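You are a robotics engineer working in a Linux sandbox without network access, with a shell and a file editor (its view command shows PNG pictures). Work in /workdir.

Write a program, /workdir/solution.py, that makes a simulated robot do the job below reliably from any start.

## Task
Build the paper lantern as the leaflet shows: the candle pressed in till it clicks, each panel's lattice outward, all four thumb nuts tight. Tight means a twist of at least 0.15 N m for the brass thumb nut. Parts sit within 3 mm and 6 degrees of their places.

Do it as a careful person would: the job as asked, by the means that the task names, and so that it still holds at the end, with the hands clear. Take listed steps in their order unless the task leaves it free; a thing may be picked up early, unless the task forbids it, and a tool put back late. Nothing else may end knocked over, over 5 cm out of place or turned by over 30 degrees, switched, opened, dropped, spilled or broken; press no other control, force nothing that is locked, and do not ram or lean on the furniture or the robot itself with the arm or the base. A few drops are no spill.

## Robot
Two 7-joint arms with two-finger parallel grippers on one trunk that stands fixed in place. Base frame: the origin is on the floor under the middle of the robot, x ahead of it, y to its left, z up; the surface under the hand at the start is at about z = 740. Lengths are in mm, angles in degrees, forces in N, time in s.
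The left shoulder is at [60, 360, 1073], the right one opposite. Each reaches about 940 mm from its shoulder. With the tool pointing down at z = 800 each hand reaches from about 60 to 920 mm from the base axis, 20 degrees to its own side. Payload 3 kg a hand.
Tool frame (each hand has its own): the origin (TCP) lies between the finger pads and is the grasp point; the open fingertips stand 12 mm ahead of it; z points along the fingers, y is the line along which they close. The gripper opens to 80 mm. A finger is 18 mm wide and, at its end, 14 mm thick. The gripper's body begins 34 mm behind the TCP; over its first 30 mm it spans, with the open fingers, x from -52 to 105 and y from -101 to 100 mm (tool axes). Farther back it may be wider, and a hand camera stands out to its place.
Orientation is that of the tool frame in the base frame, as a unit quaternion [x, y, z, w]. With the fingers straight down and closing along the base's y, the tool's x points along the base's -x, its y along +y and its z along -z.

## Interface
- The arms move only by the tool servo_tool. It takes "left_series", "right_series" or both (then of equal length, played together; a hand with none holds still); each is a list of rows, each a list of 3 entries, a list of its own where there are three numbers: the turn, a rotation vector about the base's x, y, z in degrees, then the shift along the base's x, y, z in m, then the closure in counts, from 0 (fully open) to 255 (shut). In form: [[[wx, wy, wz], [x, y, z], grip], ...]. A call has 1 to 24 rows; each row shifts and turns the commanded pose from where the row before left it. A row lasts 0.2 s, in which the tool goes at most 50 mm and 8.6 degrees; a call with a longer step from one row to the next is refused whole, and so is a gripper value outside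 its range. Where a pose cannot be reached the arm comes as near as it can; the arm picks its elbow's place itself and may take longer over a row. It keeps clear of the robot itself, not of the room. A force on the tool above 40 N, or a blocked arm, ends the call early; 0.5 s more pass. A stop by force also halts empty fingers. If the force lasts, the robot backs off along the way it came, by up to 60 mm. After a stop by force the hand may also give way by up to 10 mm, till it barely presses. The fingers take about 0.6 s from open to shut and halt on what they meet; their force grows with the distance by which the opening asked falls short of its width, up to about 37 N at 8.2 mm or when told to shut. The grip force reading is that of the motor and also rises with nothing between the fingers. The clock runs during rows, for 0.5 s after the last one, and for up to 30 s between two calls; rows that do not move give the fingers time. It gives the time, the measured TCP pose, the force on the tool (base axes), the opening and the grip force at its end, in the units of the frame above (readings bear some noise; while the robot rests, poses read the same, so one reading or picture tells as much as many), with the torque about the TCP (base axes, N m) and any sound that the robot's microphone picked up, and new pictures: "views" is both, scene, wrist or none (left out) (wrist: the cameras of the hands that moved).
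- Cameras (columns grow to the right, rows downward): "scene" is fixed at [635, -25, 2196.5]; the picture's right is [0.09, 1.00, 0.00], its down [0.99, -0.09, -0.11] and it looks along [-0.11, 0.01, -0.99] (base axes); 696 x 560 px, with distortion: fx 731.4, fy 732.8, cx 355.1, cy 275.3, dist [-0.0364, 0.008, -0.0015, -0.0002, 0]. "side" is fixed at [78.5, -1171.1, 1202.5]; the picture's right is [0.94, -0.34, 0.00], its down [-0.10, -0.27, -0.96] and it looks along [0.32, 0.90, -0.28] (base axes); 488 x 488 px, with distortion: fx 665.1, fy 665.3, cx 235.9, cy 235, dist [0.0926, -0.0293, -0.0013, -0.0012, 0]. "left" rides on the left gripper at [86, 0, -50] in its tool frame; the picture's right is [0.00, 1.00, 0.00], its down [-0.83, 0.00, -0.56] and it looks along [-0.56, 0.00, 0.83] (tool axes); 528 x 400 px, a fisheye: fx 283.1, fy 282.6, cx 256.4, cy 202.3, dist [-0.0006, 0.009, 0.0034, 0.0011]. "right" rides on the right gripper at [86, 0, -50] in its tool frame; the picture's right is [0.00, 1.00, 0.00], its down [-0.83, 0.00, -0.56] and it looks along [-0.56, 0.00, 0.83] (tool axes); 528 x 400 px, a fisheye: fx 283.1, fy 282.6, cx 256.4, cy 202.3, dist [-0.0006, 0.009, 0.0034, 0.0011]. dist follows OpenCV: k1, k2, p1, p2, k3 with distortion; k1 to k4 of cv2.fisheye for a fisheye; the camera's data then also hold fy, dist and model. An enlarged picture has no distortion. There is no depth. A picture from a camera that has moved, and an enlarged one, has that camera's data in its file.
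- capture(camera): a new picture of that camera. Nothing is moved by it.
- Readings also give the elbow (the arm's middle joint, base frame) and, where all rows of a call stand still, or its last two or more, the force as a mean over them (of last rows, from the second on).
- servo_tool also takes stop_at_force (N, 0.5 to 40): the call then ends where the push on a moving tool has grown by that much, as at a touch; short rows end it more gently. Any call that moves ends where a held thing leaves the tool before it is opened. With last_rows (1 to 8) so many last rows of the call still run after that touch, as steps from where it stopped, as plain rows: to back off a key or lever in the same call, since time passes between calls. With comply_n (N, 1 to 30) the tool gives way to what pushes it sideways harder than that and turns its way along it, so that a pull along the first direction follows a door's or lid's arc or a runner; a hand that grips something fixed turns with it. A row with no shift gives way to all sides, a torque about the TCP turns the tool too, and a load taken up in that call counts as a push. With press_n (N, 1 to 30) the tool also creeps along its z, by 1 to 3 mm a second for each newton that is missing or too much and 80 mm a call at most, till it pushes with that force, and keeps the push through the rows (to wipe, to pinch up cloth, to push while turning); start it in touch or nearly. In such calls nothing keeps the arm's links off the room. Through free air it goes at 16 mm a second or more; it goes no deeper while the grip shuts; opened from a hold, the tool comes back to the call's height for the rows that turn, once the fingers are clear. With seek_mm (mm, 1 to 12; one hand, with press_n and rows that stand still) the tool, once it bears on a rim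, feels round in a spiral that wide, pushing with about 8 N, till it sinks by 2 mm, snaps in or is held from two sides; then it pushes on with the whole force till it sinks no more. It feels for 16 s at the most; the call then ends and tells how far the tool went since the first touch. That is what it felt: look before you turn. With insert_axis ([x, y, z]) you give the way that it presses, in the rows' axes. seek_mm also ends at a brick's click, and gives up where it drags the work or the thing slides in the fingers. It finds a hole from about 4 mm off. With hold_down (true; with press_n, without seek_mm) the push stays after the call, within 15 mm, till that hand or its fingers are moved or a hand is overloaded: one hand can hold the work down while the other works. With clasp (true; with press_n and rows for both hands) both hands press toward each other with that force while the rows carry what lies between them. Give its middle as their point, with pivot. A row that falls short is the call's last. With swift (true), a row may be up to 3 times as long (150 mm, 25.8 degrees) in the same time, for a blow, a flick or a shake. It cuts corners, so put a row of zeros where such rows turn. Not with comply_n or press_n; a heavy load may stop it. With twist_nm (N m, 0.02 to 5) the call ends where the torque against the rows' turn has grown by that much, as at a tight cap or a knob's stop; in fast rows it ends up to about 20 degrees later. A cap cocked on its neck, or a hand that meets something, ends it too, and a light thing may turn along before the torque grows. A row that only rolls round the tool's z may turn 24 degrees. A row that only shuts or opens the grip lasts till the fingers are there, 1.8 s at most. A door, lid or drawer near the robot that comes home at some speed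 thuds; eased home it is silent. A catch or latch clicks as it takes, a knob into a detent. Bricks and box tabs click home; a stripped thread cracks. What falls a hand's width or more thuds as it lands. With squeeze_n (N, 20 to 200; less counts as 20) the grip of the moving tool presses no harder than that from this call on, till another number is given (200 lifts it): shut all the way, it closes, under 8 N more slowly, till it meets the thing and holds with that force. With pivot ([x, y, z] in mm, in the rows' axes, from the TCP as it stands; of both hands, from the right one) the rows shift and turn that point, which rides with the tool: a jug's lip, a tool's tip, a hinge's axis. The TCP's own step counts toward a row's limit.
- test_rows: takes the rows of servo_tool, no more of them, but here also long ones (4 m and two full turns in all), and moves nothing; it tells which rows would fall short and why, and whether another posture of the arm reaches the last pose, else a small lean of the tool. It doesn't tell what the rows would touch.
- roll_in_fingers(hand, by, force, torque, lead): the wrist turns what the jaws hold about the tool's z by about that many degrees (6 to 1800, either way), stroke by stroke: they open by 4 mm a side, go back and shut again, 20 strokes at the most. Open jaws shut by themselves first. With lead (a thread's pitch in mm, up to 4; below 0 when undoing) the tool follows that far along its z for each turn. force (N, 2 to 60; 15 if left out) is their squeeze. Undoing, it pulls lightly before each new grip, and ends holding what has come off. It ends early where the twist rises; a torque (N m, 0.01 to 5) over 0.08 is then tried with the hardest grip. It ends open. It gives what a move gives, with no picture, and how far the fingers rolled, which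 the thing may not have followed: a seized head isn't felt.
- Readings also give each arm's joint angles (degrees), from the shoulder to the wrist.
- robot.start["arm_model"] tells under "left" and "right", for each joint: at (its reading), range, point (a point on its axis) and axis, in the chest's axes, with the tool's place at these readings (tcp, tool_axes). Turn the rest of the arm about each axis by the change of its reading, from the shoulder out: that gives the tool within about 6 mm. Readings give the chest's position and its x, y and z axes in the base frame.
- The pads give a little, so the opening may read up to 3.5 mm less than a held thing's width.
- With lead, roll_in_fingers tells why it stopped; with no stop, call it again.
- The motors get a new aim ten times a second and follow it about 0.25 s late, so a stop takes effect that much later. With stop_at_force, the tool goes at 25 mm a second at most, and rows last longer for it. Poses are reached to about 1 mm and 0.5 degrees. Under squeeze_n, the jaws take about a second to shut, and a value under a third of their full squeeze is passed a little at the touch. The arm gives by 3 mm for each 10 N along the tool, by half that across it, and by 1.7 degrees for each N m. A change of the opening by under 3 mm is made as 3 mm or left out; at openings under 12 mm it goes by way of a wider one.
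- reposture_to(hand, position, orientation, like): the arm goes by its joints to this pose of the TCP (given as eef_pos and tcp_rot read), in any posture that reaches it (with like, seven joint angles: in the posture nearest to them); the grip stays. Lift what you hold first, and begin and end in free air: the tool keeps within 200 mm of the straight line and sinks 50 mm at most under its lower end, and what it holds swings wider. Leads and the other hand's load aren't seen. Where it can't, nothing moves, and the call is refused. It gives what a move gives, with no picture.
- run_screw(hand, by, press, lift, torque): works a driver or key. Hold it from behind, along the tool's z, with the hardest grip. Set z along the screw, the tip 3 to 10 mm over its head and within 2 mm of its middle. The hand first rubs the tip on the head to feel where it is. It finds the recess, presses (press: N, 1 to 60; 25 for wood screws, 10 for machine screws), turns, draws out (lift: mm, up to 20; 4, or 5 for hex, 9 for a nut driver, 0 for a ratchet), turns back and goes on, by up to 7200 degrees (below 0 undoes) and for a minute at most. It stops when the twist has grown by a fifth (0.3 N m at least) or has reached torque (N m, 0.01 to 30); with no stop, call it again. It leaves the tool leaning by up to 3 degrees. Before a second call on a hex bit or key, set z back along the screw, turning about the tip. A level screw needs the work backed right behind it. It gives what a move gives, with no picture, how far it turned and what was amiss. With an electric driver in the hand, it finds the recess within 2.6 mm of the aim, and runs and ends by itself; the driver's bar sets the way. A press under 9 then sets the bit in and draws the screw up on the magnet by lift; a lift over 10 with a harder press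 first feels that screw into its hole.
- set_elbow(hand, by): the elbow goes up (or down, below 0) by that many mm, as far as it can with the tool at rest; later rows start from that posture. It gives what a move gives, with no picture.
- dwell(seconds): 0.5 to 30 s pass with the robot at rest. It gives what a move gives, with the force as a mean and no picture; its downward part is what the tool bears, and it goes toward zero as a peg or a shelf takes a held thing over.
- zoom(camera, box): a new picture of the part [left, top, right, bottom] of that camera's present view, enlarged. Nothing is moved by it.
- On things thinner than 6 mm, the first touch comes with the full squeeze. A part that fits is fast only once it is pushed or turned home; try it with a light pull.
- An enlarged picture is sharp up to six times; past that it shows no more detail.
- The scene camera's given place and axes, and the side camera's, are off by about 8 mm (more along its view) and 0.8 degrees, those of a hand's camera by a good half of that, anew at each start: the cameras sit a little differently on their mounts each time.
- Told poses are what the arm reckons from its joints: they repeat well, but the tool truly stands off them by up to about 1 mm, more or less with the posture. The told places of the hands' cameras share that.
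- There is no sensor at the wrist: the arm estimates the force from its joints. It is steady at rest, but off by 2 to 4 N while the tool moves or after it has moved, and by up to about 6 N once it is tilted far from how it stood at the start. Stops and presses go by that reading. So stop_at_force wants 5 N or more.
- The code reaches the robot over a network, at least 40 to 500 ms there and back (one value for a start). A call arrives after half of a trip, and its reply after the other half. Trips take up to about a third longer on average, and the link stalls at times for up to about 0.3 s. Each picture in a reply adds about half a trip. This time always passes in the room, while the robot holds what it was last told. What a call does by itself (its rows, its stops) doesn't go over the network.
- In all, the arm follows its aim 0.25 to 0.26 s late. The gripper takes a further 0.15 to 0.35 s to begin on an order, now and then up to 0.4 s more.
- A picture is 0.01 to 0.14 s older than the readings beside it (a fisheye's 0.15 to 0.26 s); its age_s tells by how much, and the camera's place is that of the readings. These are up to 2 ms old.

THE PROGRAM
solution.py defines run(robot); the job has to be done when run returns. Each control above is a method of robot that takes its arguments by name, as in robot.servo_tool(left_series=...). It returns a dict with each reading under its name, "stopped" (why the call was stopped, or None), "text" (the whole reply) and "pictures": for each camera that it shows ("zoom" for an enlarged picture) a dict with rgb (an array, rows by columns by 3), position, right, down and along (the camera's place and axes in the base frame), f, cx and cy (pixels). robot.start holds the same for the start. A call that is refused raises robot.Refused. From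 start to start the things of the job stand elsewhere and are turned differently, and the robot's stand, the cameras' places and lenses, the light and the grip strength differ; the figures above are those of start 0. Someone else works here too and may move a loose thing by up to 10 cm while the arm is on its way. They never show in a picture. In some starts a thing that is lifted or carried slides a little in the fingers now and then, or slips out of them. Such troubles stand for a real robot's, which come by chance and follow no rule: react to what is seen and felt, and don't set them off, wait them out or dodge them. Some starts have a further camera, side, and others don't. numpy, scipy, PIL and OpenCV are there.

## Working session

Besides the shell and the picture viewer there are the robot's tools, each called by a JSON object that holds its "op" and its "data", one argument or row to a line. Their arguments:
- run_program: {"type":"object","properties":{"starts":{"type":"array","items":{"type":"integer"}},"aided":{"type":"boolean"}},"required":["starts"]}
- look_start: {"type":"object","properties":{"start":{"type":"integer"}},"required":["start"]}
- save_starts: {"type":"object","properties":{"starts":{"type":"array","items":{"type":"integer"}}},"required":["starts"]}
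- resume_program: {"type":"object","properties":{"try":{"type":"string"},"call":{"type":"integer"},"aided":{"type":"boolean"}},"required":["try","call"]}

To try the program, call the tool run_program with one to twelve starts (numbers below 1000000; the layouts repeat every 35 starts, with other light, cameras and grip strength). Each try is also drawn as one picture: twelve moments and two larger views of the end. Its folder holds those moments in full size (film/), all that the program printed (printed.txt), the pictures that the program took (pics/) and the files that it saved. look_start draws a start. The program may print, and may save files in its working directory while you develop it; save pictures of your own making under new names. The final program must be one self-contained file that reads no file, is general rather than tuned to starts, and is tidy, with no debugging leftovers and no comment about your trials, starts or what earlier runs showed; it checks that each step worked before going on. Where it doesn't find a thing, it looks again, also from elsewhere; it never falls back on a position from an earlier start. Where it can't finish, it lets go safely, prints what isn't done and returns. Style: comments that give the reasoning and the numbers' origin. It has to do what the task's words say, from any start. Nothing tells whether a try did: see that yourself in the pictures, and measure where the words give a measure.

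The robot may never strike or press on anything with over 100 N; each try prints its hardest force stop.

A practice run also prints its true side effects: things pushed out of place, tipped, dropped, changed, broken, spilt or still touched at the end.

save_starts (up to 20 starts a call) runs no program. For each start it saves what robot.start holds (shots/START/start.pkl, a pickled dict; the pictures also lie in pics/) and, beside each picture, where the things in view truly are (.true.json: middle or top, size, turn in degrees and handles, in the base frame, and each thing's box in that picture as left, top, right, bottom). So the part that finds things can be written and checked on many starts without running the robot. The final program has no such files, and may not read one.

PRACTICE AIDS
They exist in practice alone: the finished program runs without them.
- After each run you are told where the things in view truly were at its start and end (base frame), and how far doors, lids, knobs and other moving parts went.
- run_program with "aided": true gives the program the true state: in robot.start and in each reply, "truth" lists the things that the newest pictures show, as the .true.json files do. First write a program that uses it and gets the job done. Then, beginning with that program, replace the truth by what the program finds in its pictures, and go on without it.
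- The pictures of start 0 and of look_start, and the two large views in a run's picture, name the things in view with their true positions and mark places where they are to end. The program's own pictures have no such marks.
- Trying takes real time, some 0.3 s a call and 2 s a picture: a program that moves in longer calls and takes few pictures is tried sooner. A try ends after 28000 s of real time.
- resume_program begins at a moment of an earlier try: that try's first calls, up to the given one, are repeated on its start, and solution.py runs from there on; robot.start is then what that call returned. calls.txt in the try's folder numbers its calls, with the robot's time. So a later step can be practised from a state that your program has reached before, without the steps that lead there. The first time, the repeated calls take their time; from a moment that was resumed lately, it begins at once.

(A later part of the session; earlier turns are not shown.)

```bash
cd /workdir; cat lg.sh; grep -n "" runs/058_start108/log.txt | grep -E "fit_nut|move_aside|draw_lantern|plan  |drag|Setback|NoWay|make_way|clear_work|access" | cut -c1-200 | head -50
```

```text
#!/bin/bash
# lg.sh RUN [regex] : compact log
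grep -E "${2:-!!|> fit_|plan|identify|> look_for|tip_up|move_aside|stand_|STOP|gauge_load|sink_to|line_up}" runs/$1/log.txt | sed 's/  */ /g' | cut -c1-${3:-170}
35:  42     76 > make_way 
39:  45    104   plan     => left base(717.5 -70.3 740.0|-6.2 0.0 0.0) grip(0.0 0.0 42.5|135.0 0.0 180.0)c0.0 seat(445.0 50.0 740.0|-38.8 0.0 0.0)
67:  84    182   > move_aside  
69:  88    204     plan     => left nut(462.9 -83.2 740.0|5.0 0.0 0.0) grip(0.0 0.0 16.0|90.0 0.0 180.0)c0.0 seat(320.0 -155.0 740.0|-10.5 0.0 0.0)
90: 108    241   plan     => right candle(766.1 -414.6 758.0|-175.0 90.0 0.0) grip(-1.0 0.0 35.0|180.0 45.0 180.0)c0.0 seat(445.3 49.6 772.5|155.5 0.0 0.0)
115: 141    310   plan     => right post(677.3 -214.7 768.0|-19.5 -0.2 0.0) grip(0.0 0.0 122.0|-90.0 0.0 180.0)c0.0 seat(361.0 42.2 770.0|-39.2 0.0 0.0)
144: 167    348   plan     => right post(734.2 -234.0 768.0|-19.3 0.1 0.0) grip(0.0 0.0 122.0|-90.0 0.0 180.0)c0.0 seat(453.4 -35.3 770.0|50.6 0.0 0.0)
147: 171    354   plan     => right post(734.7 -233.0 768.0|161.3 -0.0 -0.0) grip(0.0 0.0 122.0|90.0 0.0 180.0)c0.0 seat(529.4 57.5 770.0|140.6 0.0 0.0)
178: 190    382   plan     => right post(714.4 -290.6 768.0|-19.6 -0.0 -0.1) grip(0.0 0.0 122.0|180.0 0.0 180.0)c0.0 seat(452.8 -34.9 770.0|50.5 0.0 0.0)
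181: 194    388   plan     => right post(657.5 -270.1 768.0|-19.7 0.1 0.0) grip(0.0 0.0 122.0|180.0 0.0 180.0)c0.0 seat(452.8 -34.9 770.0|50.5 0.0 0.0)
184: 198    391   plan     => right post(714.6 -290.2 768.0|70.3 -0.1 0.0) grip(0.0 0.0 122.0|90.0 0.0 180.0)c0.0 seat(436.5 134.1 770.0|-129.5 0.0 0.0)
213: 226    431   plan     => right post(657.5 -269.7 768.0|-109.5 0.1 -0.2) grip(0.0 0.0 122.0|-90.0 0.0 180.0)c0.0 seat(453.6 -35.0 770.0|50.7 0.0 0.0)
259: 264    497   plan     => left panel(765.7 138.7 748.0|-89.1 0.0 -2.1) grip(-15.0 0.0 114.0|180.0 0.0 180.0)c0.6 seat(398.4 87.8 770.0|-129.2 0.0 0.0)
284: 293    548   plan     => right panel(645.9 136.9 748.0|-89.1 0.0 0.0) grip(15.0 0.0 114.0|-0.0 0.0 180.0)c0.6 seat(408.7 3.1 770.0|-38.8 0.0 0.0)
313: 324    600   plan     => left panel(685.6 136.6 748.0|-89.9 0.0 -2.0) grip(0.0 0.0 124.5|180.0 0.0 180.0)c4.0 seat(491.9 10.9 770.0|50.5 0.0 0.0)
351: 366    660   plan     => left panel(725.6 139.0 748.0|-89.1 0.0 1.7) grip(-15.0 0.0 114.0|180.0 0.0 180.0)c0.6 seat(482.6 96.1 770.0|141.3 0.0 0.0)
377: 395    716   plan     => left frame(566.2 319.6 740.0|-7.5 0.0 0.0) grip(0.0 62.0 15.5|180.0 0.0 180.0)c0.0 seat(445.9 49.2 900.0|-38.9 0.0 0.0)
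379: 399    721   plan     => left frame(567.6 322.5 740.0|-7.2 0.0 0.0) grip(0.0 62.0 15.5|180.0 0.0 180.0)c0.0 seat(445.9 49.2 900.0|-38.9 0.0 0.0)
399: 414    746 > fit_nut 
400: 416    766   plan     => right nut(320.0 -155.0 740.0|-10.5 0.0 0.0) grip(0.0 0.0 18.5|-90.0 0.0 180.0)c0.1 seat(454.4 -35.2 914.0|-38.9 0.0 0.0)
439: 474    975 > fit_nut 
440: 475    975   plan     => right nut(580.4 -190.6 740.0|-6.6 0.0 0.0) grip(0.0 0.0 18.5|-165.0 0.0 -180.0)c0.1 seat(361.3 42.3 914.0|79.6 0.0 0.0)
479: 537   1194 > fit_nut 
480: 538   1194   plan     => right nut(802.6 -246.0 740.0|-8.5 0.0 0.0) grip(0.0 0.0 18.5|-165.0 0.0 -180.0)c0.1 seat(436.1 133.2 914.0|80.6 0.0 0.0)
526: 602   1417 > fit_nut 
528: 602   1417   > move_aside  
531: 602   1417   > draw_lantern_off  nut(919.5 -243.5 740.0|-6.5 0.0 0.0)
532: 602   1417     !! draw_lantern_off the nut lies where no hand gets at it
534: 602   1417 > fit_nut 
536: 602   1417   > move_aside  
539: 602   1417   > draw_lantern_off  nut(919.5 -243.5 740.0|-6.5 0.0 0.0)
540: 602   1417     !! draw_lantern_off the nut lies where no hand gets at it
542: 602   1417 > fit_nut 
544: 602   1417   > move_aside  
547: 602   1417   > draw_lantern_off  nut(919.5 -243.5 740.0|-6.5 0.0 0.0)
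548: 602   1417     !! draw_lantern_off the nut lies where no hand gets at it
550: 602   1417 > fit_nut 
552: 602   1417   > move_aside  
555: 602   1417   > draw_lantern_off  nut(919.5 -243.5 740.0|-6.5 0.0 0.0)
556: 602   1417     !! draw_lantern_off the nut lies where no hand gets at it
558: 602   1417 > fit_nut 
560: 602   1417   > move_aside  
563: 602   1417   > draw_lantern_off  nut(919.5 -243.5 740.0|-6.5 0.0 0.0)
564: 602   1417     !! draw_lantern_off the nut lies where no hand gets at it
566: 602   1417 > fit_nut 
568: 602   1417   > move_aside  
571: 602   1417   > draw_lantern_off  nut(919.5 -243.5 740.0|-6.5 0.0 0.0)
572: 602   1417     !! draw_lantern_off the nut lies where no hand gets at it
574: 602   1417 > fit_nut 
576: 602   1417   > move_aside  
```

```bash
cd /workdir && cat src/e_plan.py src/d_arm.py
```

```text
# ---------------------------------------------------------------------------------------------
# Choosing grips and ways
# ---------------------------------------------------------------------------------------------

CLEAR_HEIGHT = 948.0   # the lantern with a nut standing on a stud reaches up to 939
SLIDERS = ("post", "panel", "candle")   # these can slide some 15 mm in the fingers and still be held


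def hand_boxes(opening):
    """The hand as boxes in the tool frame (x, |y| and z, each from and to), as measured in
    pictures. All but the fingers carry a margin of 4 mm."""
    inner = opening / 2
    return np.array([
        [-9.5, 9.5, inner, inner + 15, -5, 10.5], [-6, 6, inner, inner + 15, 10, 12],   # fingertips
        [-11, 11, inner, inner + 19, -10, -5], [-12, 12, inner, inner + 28, -34, -10],  # fingers
        [-21, 21, 0, 105, -110, -33], [-30, 30, 0, 105, -110, -43],                     # body
        [70, 99, 0, 17, -110, -47], [28, 113, 0, 17, -110, -67],                        # camera
        [-57, -28, 0, 34, -110, -41],                                                   # plug
        [-68, 68, 0, 68, -270, -106]])                                                  # wrist


def box_gaps(points, boxes):
    """From the nearest of these points to the nearest of these boxes; 0 inside."""
    outside = np.maximum(boxes[:, None, 0::2] - points, points - boxes[:, None, 1::2]).clip(0)
    return np.sqrt((outside ** 2).sum(-1).min(initial=1e6))


def room(arm, T, opening, obstacles):
    """How far the hand and the forearm keep off the obstacles at this pose; 0 if they touch them
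    or the table."""
    boxes = hand_boxes(opening)
    extremes = np.stack([boxes[:, 0:2], boxes[:, [3, 3]] * [-1, 1], boxes[:, 4:6]], 1) * T[2, :3, None]
    lowest = T[2, 3] + extremes.min(2).sum(1).min()
    if lowest < TABLE + 1:
        return 0.0
    obstacles = obstacles[obstacles[:, 2] > lowest - 25]
    wrist, toward_elbow = arm.forearm(T)
    along = np.clip((obstacles - wrist) @ toward_elbow, 0, FOREARM)
    forearm = np.linalg.norm(obstacles - wrist - np.outer(along, toward_elbow), axis=1).min(initial=1e3) - 75
    fork = cdist(arm.fork(T), obstacles[obstacles[:, 2] > wrist[2] - 150]).min(initial=1e3) - arm.fork_radius
    local = apply(inverse(T), obstacles[np.linalg.norm(obstacles - T[:3, 3], axis=1) < 300])
    local[:, 1] = np.abs(local[:, 1])
    return max(0.0, min(forearm, fork, box_gaps(local, boxes)))


def column_room(arm, T, opening, obstacles, straight=25):
    """The least room on the way up from this pose, whose first part has to be straight."""
    if not (arm.reaches(T) and arm.reaches(raised(T, straight))):
        return 0.0
    least = np.inf
    for height in (0, 15, 35, 60, 90, 130, 180):
        least = min(least, room(arm, arm.pulled_in(raised(T, height)), opening, obstacles))
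        if least == 0:
            break
    return least


def load_room(load, T, obstacles):
    """How far the box around a thing keeps off the obstacles when the thing is at this pose."""
    corners = np.concatenate([solid.corners for solid in load.solids])
    near = obstacles[np.linalg.norm(obstacles - T[:3, 3], axis=1) < 200]
    return box_gaps(apply(inverse(T), near), np.c_[corners.min(0), corners.max(0)].reshape(1, 6))


def route(arm, start, goal, opening, obstacles, load=None, grip=None):
    """A clear way up, across and down, or None. load: what is held, with the tool at grip in its frame."""
    hang, floors = 35.0, [CLEAR_HEIGHT]
    slack = 2.4 if load is not None and load.kind in SLIDERS else 1
    if load is not None:
        corners = apply(inverse(load.pose @ grip), load.corners())
        hang = max(12.0, *(T[2, 3] - apply(T, corners)[:, 2].min() for T in (start, goal)))
        floors = [TABLE + 45, TABLE + 110, CLEAR_HEIGHT]   # what is carried low cannot fall far
    inward = -arm.outward(between(start, goal, 0.5))
    aside = unit(goal[:2, 3] - start[:2, 3])[::-1] * [1, -1]
    for floor in floors:
        up, over = (raised(T, max(floor + hang - T[2, 3], 0)) for T in (start, goal))
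        rising, sinking = (line(a, b) if a[2, 3] != b[2, 3] else [] for a, b in ((start, up), (over, goal)))
        margin = 0 if floor == CLEAR_HEIGHT else 12
        for bulge in (0 * inward, 70 * inward, 60 * aside, -60 * aside, 150 * inward):
            middle = arm.across(up, over, bulge)
            way = [arm.pulled_in(T) for T in rising + middle + sinking]
            margins = [0] * len(rising) + [margin] * len(middle) + [0] * len(sinking)
            if all(room(arm, T, opening, obstacles) > least
                   and (load is None or load_room(load, T @ inverse(grip), obstacles) > 2 + least * slack)
                   for T, least in zip(way, margins)):
                return way
    return None


class Grip:
    """A tool pose in a part's frame, the part's width there, and what speaks against this grip.
    The hand may come down that far aside, wide open; the jaws then draw the part to their middle."""

    def __init__(self, place, width, cost, aside=0.0):
        self.place, self.start, self.width, self.cost = place, place @ pose(y=aside), width, cost
        self.opening = 80.0 if aside else width + 14 if width > 5 else 12.5   # the panels stand close together


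def grips(width, places, yaws, leans, frame=np.eye(4), cost=0.0):
    """Leaning, and gripping off the first place, are for where nothing else reaches."""
    return [Grip(frame @ tool(*place, yaw, lean), width,
                 cost + abs(lean) / 8 + np.linalg.norm(np.subtract(place, places[0])) / 25)
            for place in places for yaw in yaws for lean in leans]


def with_off_centre(choices):
    """For a part so near to something tall that the hand has no room right over it."""
    return choices + [Grip(grip.place, grip.width, grip.cost + 5, side * (35 - grip.width / 2))
                      for grip in choices for side in (-1, 1)]


def both_ways(*angles):
    return [0] + [sign * angle for angle in angles for sign in (-1, 1)]


ALL_ROUND = range(0, 360, 15)
LYING = pose(z=18, pitch=90) @ pose(z=-CANDLE_LENGTH / 2)   # the candle on its side, seen from the table
# The fingertips stand 12 mm ahead of the TCP: these heights keep them 3 mm off what lies below.
GRIPS = {
    "base": [grip for lean in both_ways(10, 20)   # by the cup, which is so low that all its height is needed
             for grip in grips(44, [(0, 0, BASE_TOP + 12.5 + abs(lean) / 8)], ALL_ROUND, [lean])],
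    "post": grips(20, [(0, 0, POST_LENGTH - 8)], (0, 90, 180, 270), both_ways(8, 16, 24, 32, 40)),
    # A deep grip is the safer one. The camera has to look past the panel's end, to see its lower corner.
    "panel": [grip for depth, cost in ((15, 0), (9, 1.5), (4.5, 4)) for grip in
              grips(4.5, [(x, 0, PANEL_HEIGHT - depth) for x in both_ways(15, 30)], (0, 180), both_ways(8, 16, 24, 32), cost=cost)
              if abs((grip.place @ MOUNT)[0, 3]) > 70],
    "frame": [grip for side in (0, 90, 180, 270) for grip in
              grips(26, [(x, 62, 15.5) for x in both_ways(20)], (0, 180), both_ways(10, 20), pose(yaw=side))],
    "nut": grips(23, [(0, 0, 15), (0, 0, 18.5)], ALL_ROUND, [0]),   # upright, to be turned about the tool's axis
    # Taken at a slant while it lies, the candle comes upright at the opposite slant.
    "candle": [Grip(tool(-1, 0, 35, 0, lean), 36, abs(lean - 45) / 8) for lean in (45, 40, 50)]
    + grips(36, [(0, 0, 42)], range(0, 360, 30), both_ways(20), cost=2),   # if it has landed on its foot
}
# For merely moving a part to a better place. Beside the posts the hand may have room only along
# the candle; it is then taken by its ends, above the wick.
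ANY_GRIPS = {
    "nut": grips(23, [(0, 0, 16)], ALL_ROUND, both_ways(10, 20, 30))
    + [Grip(pose(yaw=yaw) @ tool(-7 * np.sign(lean), 0, 17, 0, lean), 23, abs(lean) / 8 + 1)   # with the very tips
       for yaw in ALL_ROUND for lean in (30, -30, -36, -42)],
    "candle": [Grip(inverse(LYING) @ pose(x, 0, 18, roll=roll) @ tool(0, 0, 0, yaw, lean) @ pose(z=-1 - abs(roll) / 6),
                    36, abs(lean) / 8 + abs(x) / 8 + abs(roll) / 5)
               for x in both_ways(17) for roll in both_ways(12, 24) for yaw in (0, 180) for lean in both_ways(15, 30, 42)]
    + [Grip(inverse(LYING) @ pose(z=18) @ tool(0, 0, 0, yaw, lean) @ pose(z=-15.5), CANDLE_LENGTH, 3 + abs(lean) / 8)
       for yaw in (90, 270) for lean in both_ways(15, 30, 42)],
    "frame": GRIPS["frame"],
    "post": [grip for side in (0, 90, 180, 270) for grip in
             grips(20, [(z, 0, 6) for z in (65, 35, 95, 5, 120)], (0, 180), both_ways(15, 30), pose(yaw=side, pitch=-90))],
}
# A fallen post is taken at a slant, like the candle, and by the side that is up.
UPRIGHTING = [Grip(pose(yaw=side) @ tool(-lean / 7, 0, POST_LENGTH - 18, 0, lean), 20, lean / 20)
              for side in (0, 90, 180, 270) for lean in (0, 20, 32, 45, 50)]
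TIPPING = (-46, 32)   # the leans at which the plug and the camera just clear the table
# Heights over its seat at which a part is lined up: just over where it first meets anything.
# A post may have slid; a panel has to pass the studs' tips first, then the tops of the grooves.
LINE_UP = {"candle": (28,), "post": (44, 24), "panel": (158, 134), "frame": (27,), "nut": (16,)}


def grips_as_it_lies(nut, leans):
    """Grips across a nut's flange, however it lies. With the tool at a slant the fingers stay a
    little short, so that their tips still clear the table when the slant is reversed."""
    axis, middle = nut.pose[:3, 2], apply(nut.pose, (0, 0, 10.5))
    yaws = range(0, 360, 20) if abs(axis[2]) > 0.7 else np.degrees(np.arctan2(axis[1], axis[0])) + np.array([0, 180])
    floor = nut.corners()[:, 2].min()
    return [Grip(inverse(nut.pose) @ pose(*middle[:2], floor, yaw) @ tool(-4 * np.sign(lean), 0, 16, 0, lean), 23, abs(lean) / 20)
            for yaw in yaws for lean in leans]


class Seat(Thing):
    """Where a part is to go, in the lantern, a stand or on the table, and what speaks against this place."""

    def __init__(self, place, holder=None, cost=0.0):
        super().__init__("seat", place, holder, [])
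        self.cost = cost
        self.in_lantern = holder is not None and holder.kind == "base"

    def heights(self, kind):
        return LINE_UP[kind] if self.in_lantern or kind == "post" else (25,)

    def taking(self, thing, grip):
        return self


class TiltedSeat(Seat):
    """Its place is that of the tool: the part is set on the table below, as it then hangs."""

    def taking(self, thing, grip):
        place = self.place @ inverse(grip.place)
        lowest = min(apply(place, solid.corners)[:, 2].min() for solid in thing.solids)
        if tilt_of(place) < tilt_of(thing.pose) - 65:
            return Seat(raised(place, TABLE - lowest), cost=self.cost)
        return None


def plans_for(arm, thing, choices, seats, obstacles, tried):
    """Ways (cost, grip, seat) in which this arm can take the thing and set it down. A grip that has
    been tried on it counts as worse."""
    plans = []
    costs = {grip: grip.cost + 1.2 * tried.count((arm, thing, grip)) for grip in choices}
    for grip in sorted(choices, key=costs.get):
        if plans and costs[grip] > min(plan[0] for plan in plans):
            break
        start = thing.pose @ grip.start
        start_room = column_room(arm, start, grip.opening, obstacles)
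        for seat in filter(None, [seat.taking(thing, grip) for seat in seats if start_room > 0]):
            end = seat.pose @ grip.place
            end_room = column_room(arm, end, grip.opening, obstacles, seat.heights(thing.kind)[0])
            if end_room > 0:
                # Room counts most; then a short way for the last joint, well within its range.
                turns = np.array([arm.wrist_turn(start), arm.wrist_turn(end)]) + 40
                strain = np.ptp(turns) / 300 + (np.abs(turns) / 400 + (np.abs(turns) - 100).clip(0) / 80).sum()
                plans.append((costs[grip] + seat.cost + 5 / (1 + start_room) + 5 / (1 + end_room) + strain, grip, seat))
    return plans
# ---------------------------------------------------------------------------------------------
# An arm
# ---------------------------------------------------------------------------------------------

UPPER_ARM, FOREARM = 327.0, 393.0   # from the arm's model
EASY_STRETCH, FULL_STRETCH = 708.0, 716.5   # straight, they make 719
STRIDE = 35.0                       # a row may go 50 mm and 8.6 degrees


class Setback(Exception):
    """A step did not work out; it may be tried again."""


def between(start, end, share):
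    result = np.eye(4)
    result[:3, :3] = Rotation.from_rotvec(turn_between(start, end) * share, degrees=True).as_matrix() @ start[:3, :3]
    result[:3, 3] = start[:3, 3] + (end[:3, 3] - start[:3, 3]) * share
    return result


def line(start, end, step=STRIDE):
    """The poses on the straight way, one for each row."""
    count = int(max(np.linalg.norm(end[:3, 3] - start[:3, 3]) / step, np.linalg.norm(turn_between(start, end)) / 8)) + 1
    return [between(start, end, (k + 1) / count) for k in range(count)]


class Arm:
    def __init__(self, robot, name):
        self.robot, self.name = robot, name
        self.side = 1 if name == "left" else -1
        self.shoulder = np.array([60.0, 360.0 * self.side, 1073.0])
        self.parking = tool(400, 560 * self.side, 1120)      # out of the other arm's way and of its camera's sight
        self.hand = Thing("hand", np.eye(4), solids=[])      # holds what the fingers hold
        self.mount = Thing("camera", MOUNT, solids=[])
        self.balance = self.lens = None
        self.own_view = self.tips = None                     # a picture of the fingertips, and their model
        self.closure = 0
        self.longest = EASY_STRETCH
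        self.fork_radius = 50.5
        self.clicked = False                                 # whether a click has been heard yet
        self.stuck = False                                   # whether it has fallen short in its present posture
        self.read(robot.start)
        self.easy_posture = self.joints
        # Rows count from the pose last commanded, and the joints stick by up to 0.5 mm short of
        # that, so the commanded pose is kept apart from the measured one.
        self.aim = self.hand.pose

    def read(self, reply):
        measured = pose(*reply[self.name + "_eef_pos"])
        measured[:3, :3] = Rotation.from_quat(reply[self.name + "_tcp_rot"]).as_matrix()
        self.hand.pose = measured
        self.opening = reply[self.name + "_opening"]
        self.squeeze = reply[self.name + "_finger_force"]
        self.torque = np.array(reply[self.name + "_ft_torque"])
        self.joints = list(reply[self.name + "_joint angles"])
        self.clicked |= "snap" in (reply.get("heard") or "")
        self.reply = reply

    def rows(self, path, start):
        return {self.name + "_series": [
            [turn_between(a, b).tolist(), ((b[:3, 3] - a[:3, 3]) / 1000).tolist(), self.closure]
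            for a, b in zip([start, *path], path)]}

    def follow(self, path, **options):
        """Goes through these poses; gives why it was stopped, or None."""
        for first in range(0, len(path), 24):
            part = path[first:first + 24]
            self.read(self.robot.servo_tool(**self.rows(part, self.aim), **options))
            if self.reply["stopped"]:
                self.aim = self.hand.pose
                if "forearm" in self.reply["stopped"]:   # it needs more room than was reckoned
                    self.fork_radius = min(self.fork_radius + 10, 82)
                return self.reply["stopped"]
            self.aim = part[-1]
        return None

    def move(self, target, step=STRIDE, **options):
        return self.follow(line(self.aim, target, step), **options)

    def travel(self, path):
        """Along a way that is meant to be free, till the arm is at rest."""
        stopped = self.follow([*path, path[-1]])
        if stopped:
            raise Setback(f"the {self.name} arm was stopped on its way: {stopped}")
        if np.linalg.norm(self.hand.pose[:3, 3] - self.aim[:3, 3]) > 8:
            self.aim, self.stuck = self.hand.pose, True
            raise Setback(f"the {self.name} arm fell short of its goal")

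    def steer_to(self, target, point=(0, 0, 0), tolerance=0.35):
        """Brings a point that rides with the tool over its place at the target pose. The joints
        stick short of their aim, so the aim is shifted by most of what is still missing."""
        lag = self.aim[:3, 3] - self.hand.pose[:3, 3]
        aim = pose(*lag) @ target
        for _ in range(6):
            stopped = self.follow([*line(self.aim, aim, 10), aim])
            if stopped:
                raise Setback(f"the {self.name} arm was stopped while it lined up: {stopped}")
            miss = apply(target, point) - apply(self.hand.pose, point)
            if np.linalg.norm(miss[:2]) < tolerance:
                break
            aim = pose(*0.7 * miss.clip(-3, 3)) @ aim
        if np.linalg.norm(miss) > 5:
            self.aim, self.stuck = self.hand.pose, True
            raise Setback(f"the {self.name} arm fell short while it lined up")

    def feel_along(self, shift, force, last=14.0):
        """Moves by this much or till it pushes with that force; tells whether it does. A stop comes
        0.25 s late, which adds 20 N at full speed, so the last mm are taken at 10 mm a second."""
        end = pose(*shift) @ self.aim
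        near = between(self.aim, end, max(0.0, 1 - last / max(np.linalg.norm(shift), 1)))
        return self.follow(line(self.aim, near, 5) + line(near, end, 2), stop_at_force=force) is not None

    def sink_to(self, target, force, last=14.0):
        """Straight down to the target's height or till it pushes with that force; gives how far
        over the target it ended."""
        self.feel_along((0, 0, target[2, 3] - self.hand.pose[2, 3]), force, last)
        return self.hand.pose[2, 3] - target[2, 3]

    def open_to(self, width, **options):
        """The fingers may be so late to begin that the call ends before they are there."""
        self.closure = int(round(255 * (1 - width / 80)))
        for _ in range(3):
            self.follow([self.aim], **options)
            if abs(self.opening - width) < 3.2 or (self.opening > width and self.squeeze > 15):
                break

    def roll(self, by, torque):
        """Turns a nut down its thread of 1 mm; gives why that ended early, if it did. The fingers end open."""
        self.read(self.robot.roll_in_fingers(hand=self.name, by=by, force=15, torque=torque, lead=1.0))
        self.aim, self.closure = self.hand.pose, int(255 * (1 - self.opening / 80))
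        return self.reply["stopped"] or ""

    def wound_up(self):
        """With the upper arm upright, the first and third joints can run against each other to their
        ends, or the elbow can swing out backward."""
        return max(abs(self.joints[0]), abs(self.joints[2])) > 80 or self.joints[1] < -38

    def reposture(self, T):
        self.read(self.robot.reposture_to(hand=self.name, position=T[:3, 3].tolist(), like=self.easy_posture,
                                          orientation=Rotation.from_matrix(T[:3, :3]).as_quat().tolist()))
        self.aim, self.stuck = self.hand.pose, False

    def twist_in_steps(self, steps):
        """Turns clockwise in small steps; gives the mean twist against that. The estimate of the
        torque and the wrist's give of 1.7 degrees per N m both tell it, each to about 0.08 N m at
        a time. The pads creep, so it is read right after each step; the first takes up the play."""
        readings = []
        for _ in range(steps):
            self.follow([turned(self.aim, -4)])
            readings.append((self.torque[2], turn_between(self.aim, self.hand.pose)[2] / 1.7))
        return np.mean(readings[1:])

    def outward(self, T):
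        return unit(T[:2, 3] - self.shoulder[:2])

    def heading(self, T):
        return np.degrees(np.arctan2(*self.outward(T)[::-1]))

    def wrist_turn(self, T):
        """About what the last joint reads at this pose: the tool's yaw against the arm's heading."""
        return (self.side * (tool_yaw(T) - self.heading(T)) + 225) % 360 - 225

    def wrist(self, T):
        """It lies 207 mm behind the TCP and from there 88 mm across the tool, toward the shoulder."""
        behind = T[:3, 3] - 207 * T[:3, 2]
        inward = self.shoulder - behind
        return behind + 88 * unit(inward - (inward @ T[:3, 2]) * T[:3, 2])

    def stretch(self, T):
        return np.linalg.norm(self.wrist(T) - self.shoulder)

    def reaches(self, T):
        """The last joint turns from -209 to 119 degrees, and the one before lets the tool point up
        to 33 degrees farther out than the forearm; some of that is spared."""
        if not (230 < self.stretch(T) < self.longest + 1 and -198 < self.wrist_turn(T) < 108):
            return False
        wrist, toward_elbow = self.forearm(T, 1.0)
        return toward_elbow @ unit(wrist - apply(T, (0, 0, -207))) > np.sin(np.radians(-22))

    def pulled_in(self, T):
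        """The pose moved toward the shoulder as far as it takes to be in reach."""
        return pose(*-1.1 * max(self.stretch(T) - self.longest + 2, 0) * self.outward(T)) @ T

    def forearm(self, T, share=0.7):
        """From the wrist toward the elbow, which is taken to stand at this share of its full height."""
        wrist = self.wrist(T)
        span, back = np.linalg.norm(self.shoulder - wrist), unit(self.shoulder - wrist)
        rise = share * np.arccos(min(1.0, (FOREARM ** 2 + span ** 2 - UPPER_ARM ** 2) / (2 * FOREARM * span)))
        return wrist, np.cos(rise) * back + np.sin(rise) * unit(np.array([0, 0, 1]) - back[2] * back)

    def fork(self, T):
        """The forearm holds the wrist from the robot's inner side: the middles of balls that make up
        that bulge. The arm picks its elbow's place itself, which swings them round the tool."""
        behind = T[:3, 3] - 207 * T[:3, 2]
        back = unit(self.wrist(T) - behind)
        inner = self.side * np.cross(back, T[:3, 2])
        swung = np.outer(np.exp(1j * np.radians([5, -10, -25])), [88, 88 + 40j, 88 + 80j]).ravel()
        return behind + np.outer(swung.real, back) + np.outer(swung.imag, inner)

    def across(self, start, end, bulge):
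        """A way that turns the last joint within its range and bulges by this much (x, y)."""
        first = self.wrist_turn(start)
        if distance(start, self.aim) < 1:   # near the joint's ends only its reading tells which of them it is
            first += 360 * round((self.joints[6] - first) / 360)
        turn = self.side * (self.wrist_turn(end) - first) + self.heading(end) - self.heading(start)
        unturned = turned(end, -turn)
        count = 1 + int(max((np.linalg.norm(end[:3, 3] - start[:3, 3]) + 3 * np.linalg.norm(bulge)) / STRIDE,
                            (abs(turn) + np.linalg.norm(turn_between(start, unturned))) / 8))
        way = []
        for share in np.arange(1, count + 1) / count:
            T = turned(between(start, unturned, share), turn * share)
            way.append(pose(*bulge * np.sin(np.pi * share)) @ T)
        return way

    def lookout(self, point, turn, height, short=86.0, lean=0.0):
        """The tool at this wrist turn and height, its camera that far short of the point."""
        yaw, leaning = self.heading(pose(*point)) + self.side * turn, tool(0, 0, 0, 0, lean)
        return self.pulled_in(pose(*point[:2], height, yaw) @ pose(-(leaning @ MOUNT)[0, 3] - short) @ leaning)

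    def would_follow(self, *legs):
        """The robot's own word on a way. It takes 24 rows and two full turns, so it is told every
        few poses of each leg, and the leg's end."""
        step = max(3, 1 + sum(map(len, legs)) // (24 - len(legs)))
        path = [T for leg in legs for T in leg[::-step][::-1]]
        turns = np.cumsum([np.linalg.norm(turn_between(a, b)) for a, b in zip([self.aim, *path], path)])
        verdict = self.robot.test_rows(**self.rows(path[:np.searchsorted(turns, 700)], self.aim))
        return not any("fall short" in key for key in verdict)

    def view(self, picture):
        if self.balance is None:
            self.balance, self.lens = colour_balance(picture), Lens(picture)
        view = View(picture, self.mount, self.balance, hand_solids(self.opening))
        self.hand.pose = view.tool   # the camera's data tell it with more digits
        return view

    def look(self):
        return self.view(self.robot.capture(camera=self.name)["pictures"][self.name])

    def zoom(self, points, margin=8):
        """An enlarged picture of these points, or the wide one if they fill most of it."""
        lens = self.lens
        pixels = lens.project(apply(inverse(self.hand.pose @ self.mount.pose), points))
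        pixels = np.clip(pixels, 0, lens.size)
        half = np.maximum(np.ptp(pixels, axis=0) / 2 + margin, 36)
        if (half > 0.42 * lens.size).any():
            return self.look()
        middle = np.clip((pixels.min(0) + pixels.max(0)) / 2, half, lens.size - half)
        part = [int(v) for v in (*(middle - half), *(middle + half))]
        return self.view(self.robot.zoom(camera=self.name, box=part)["pictures"]["zoom"])
```

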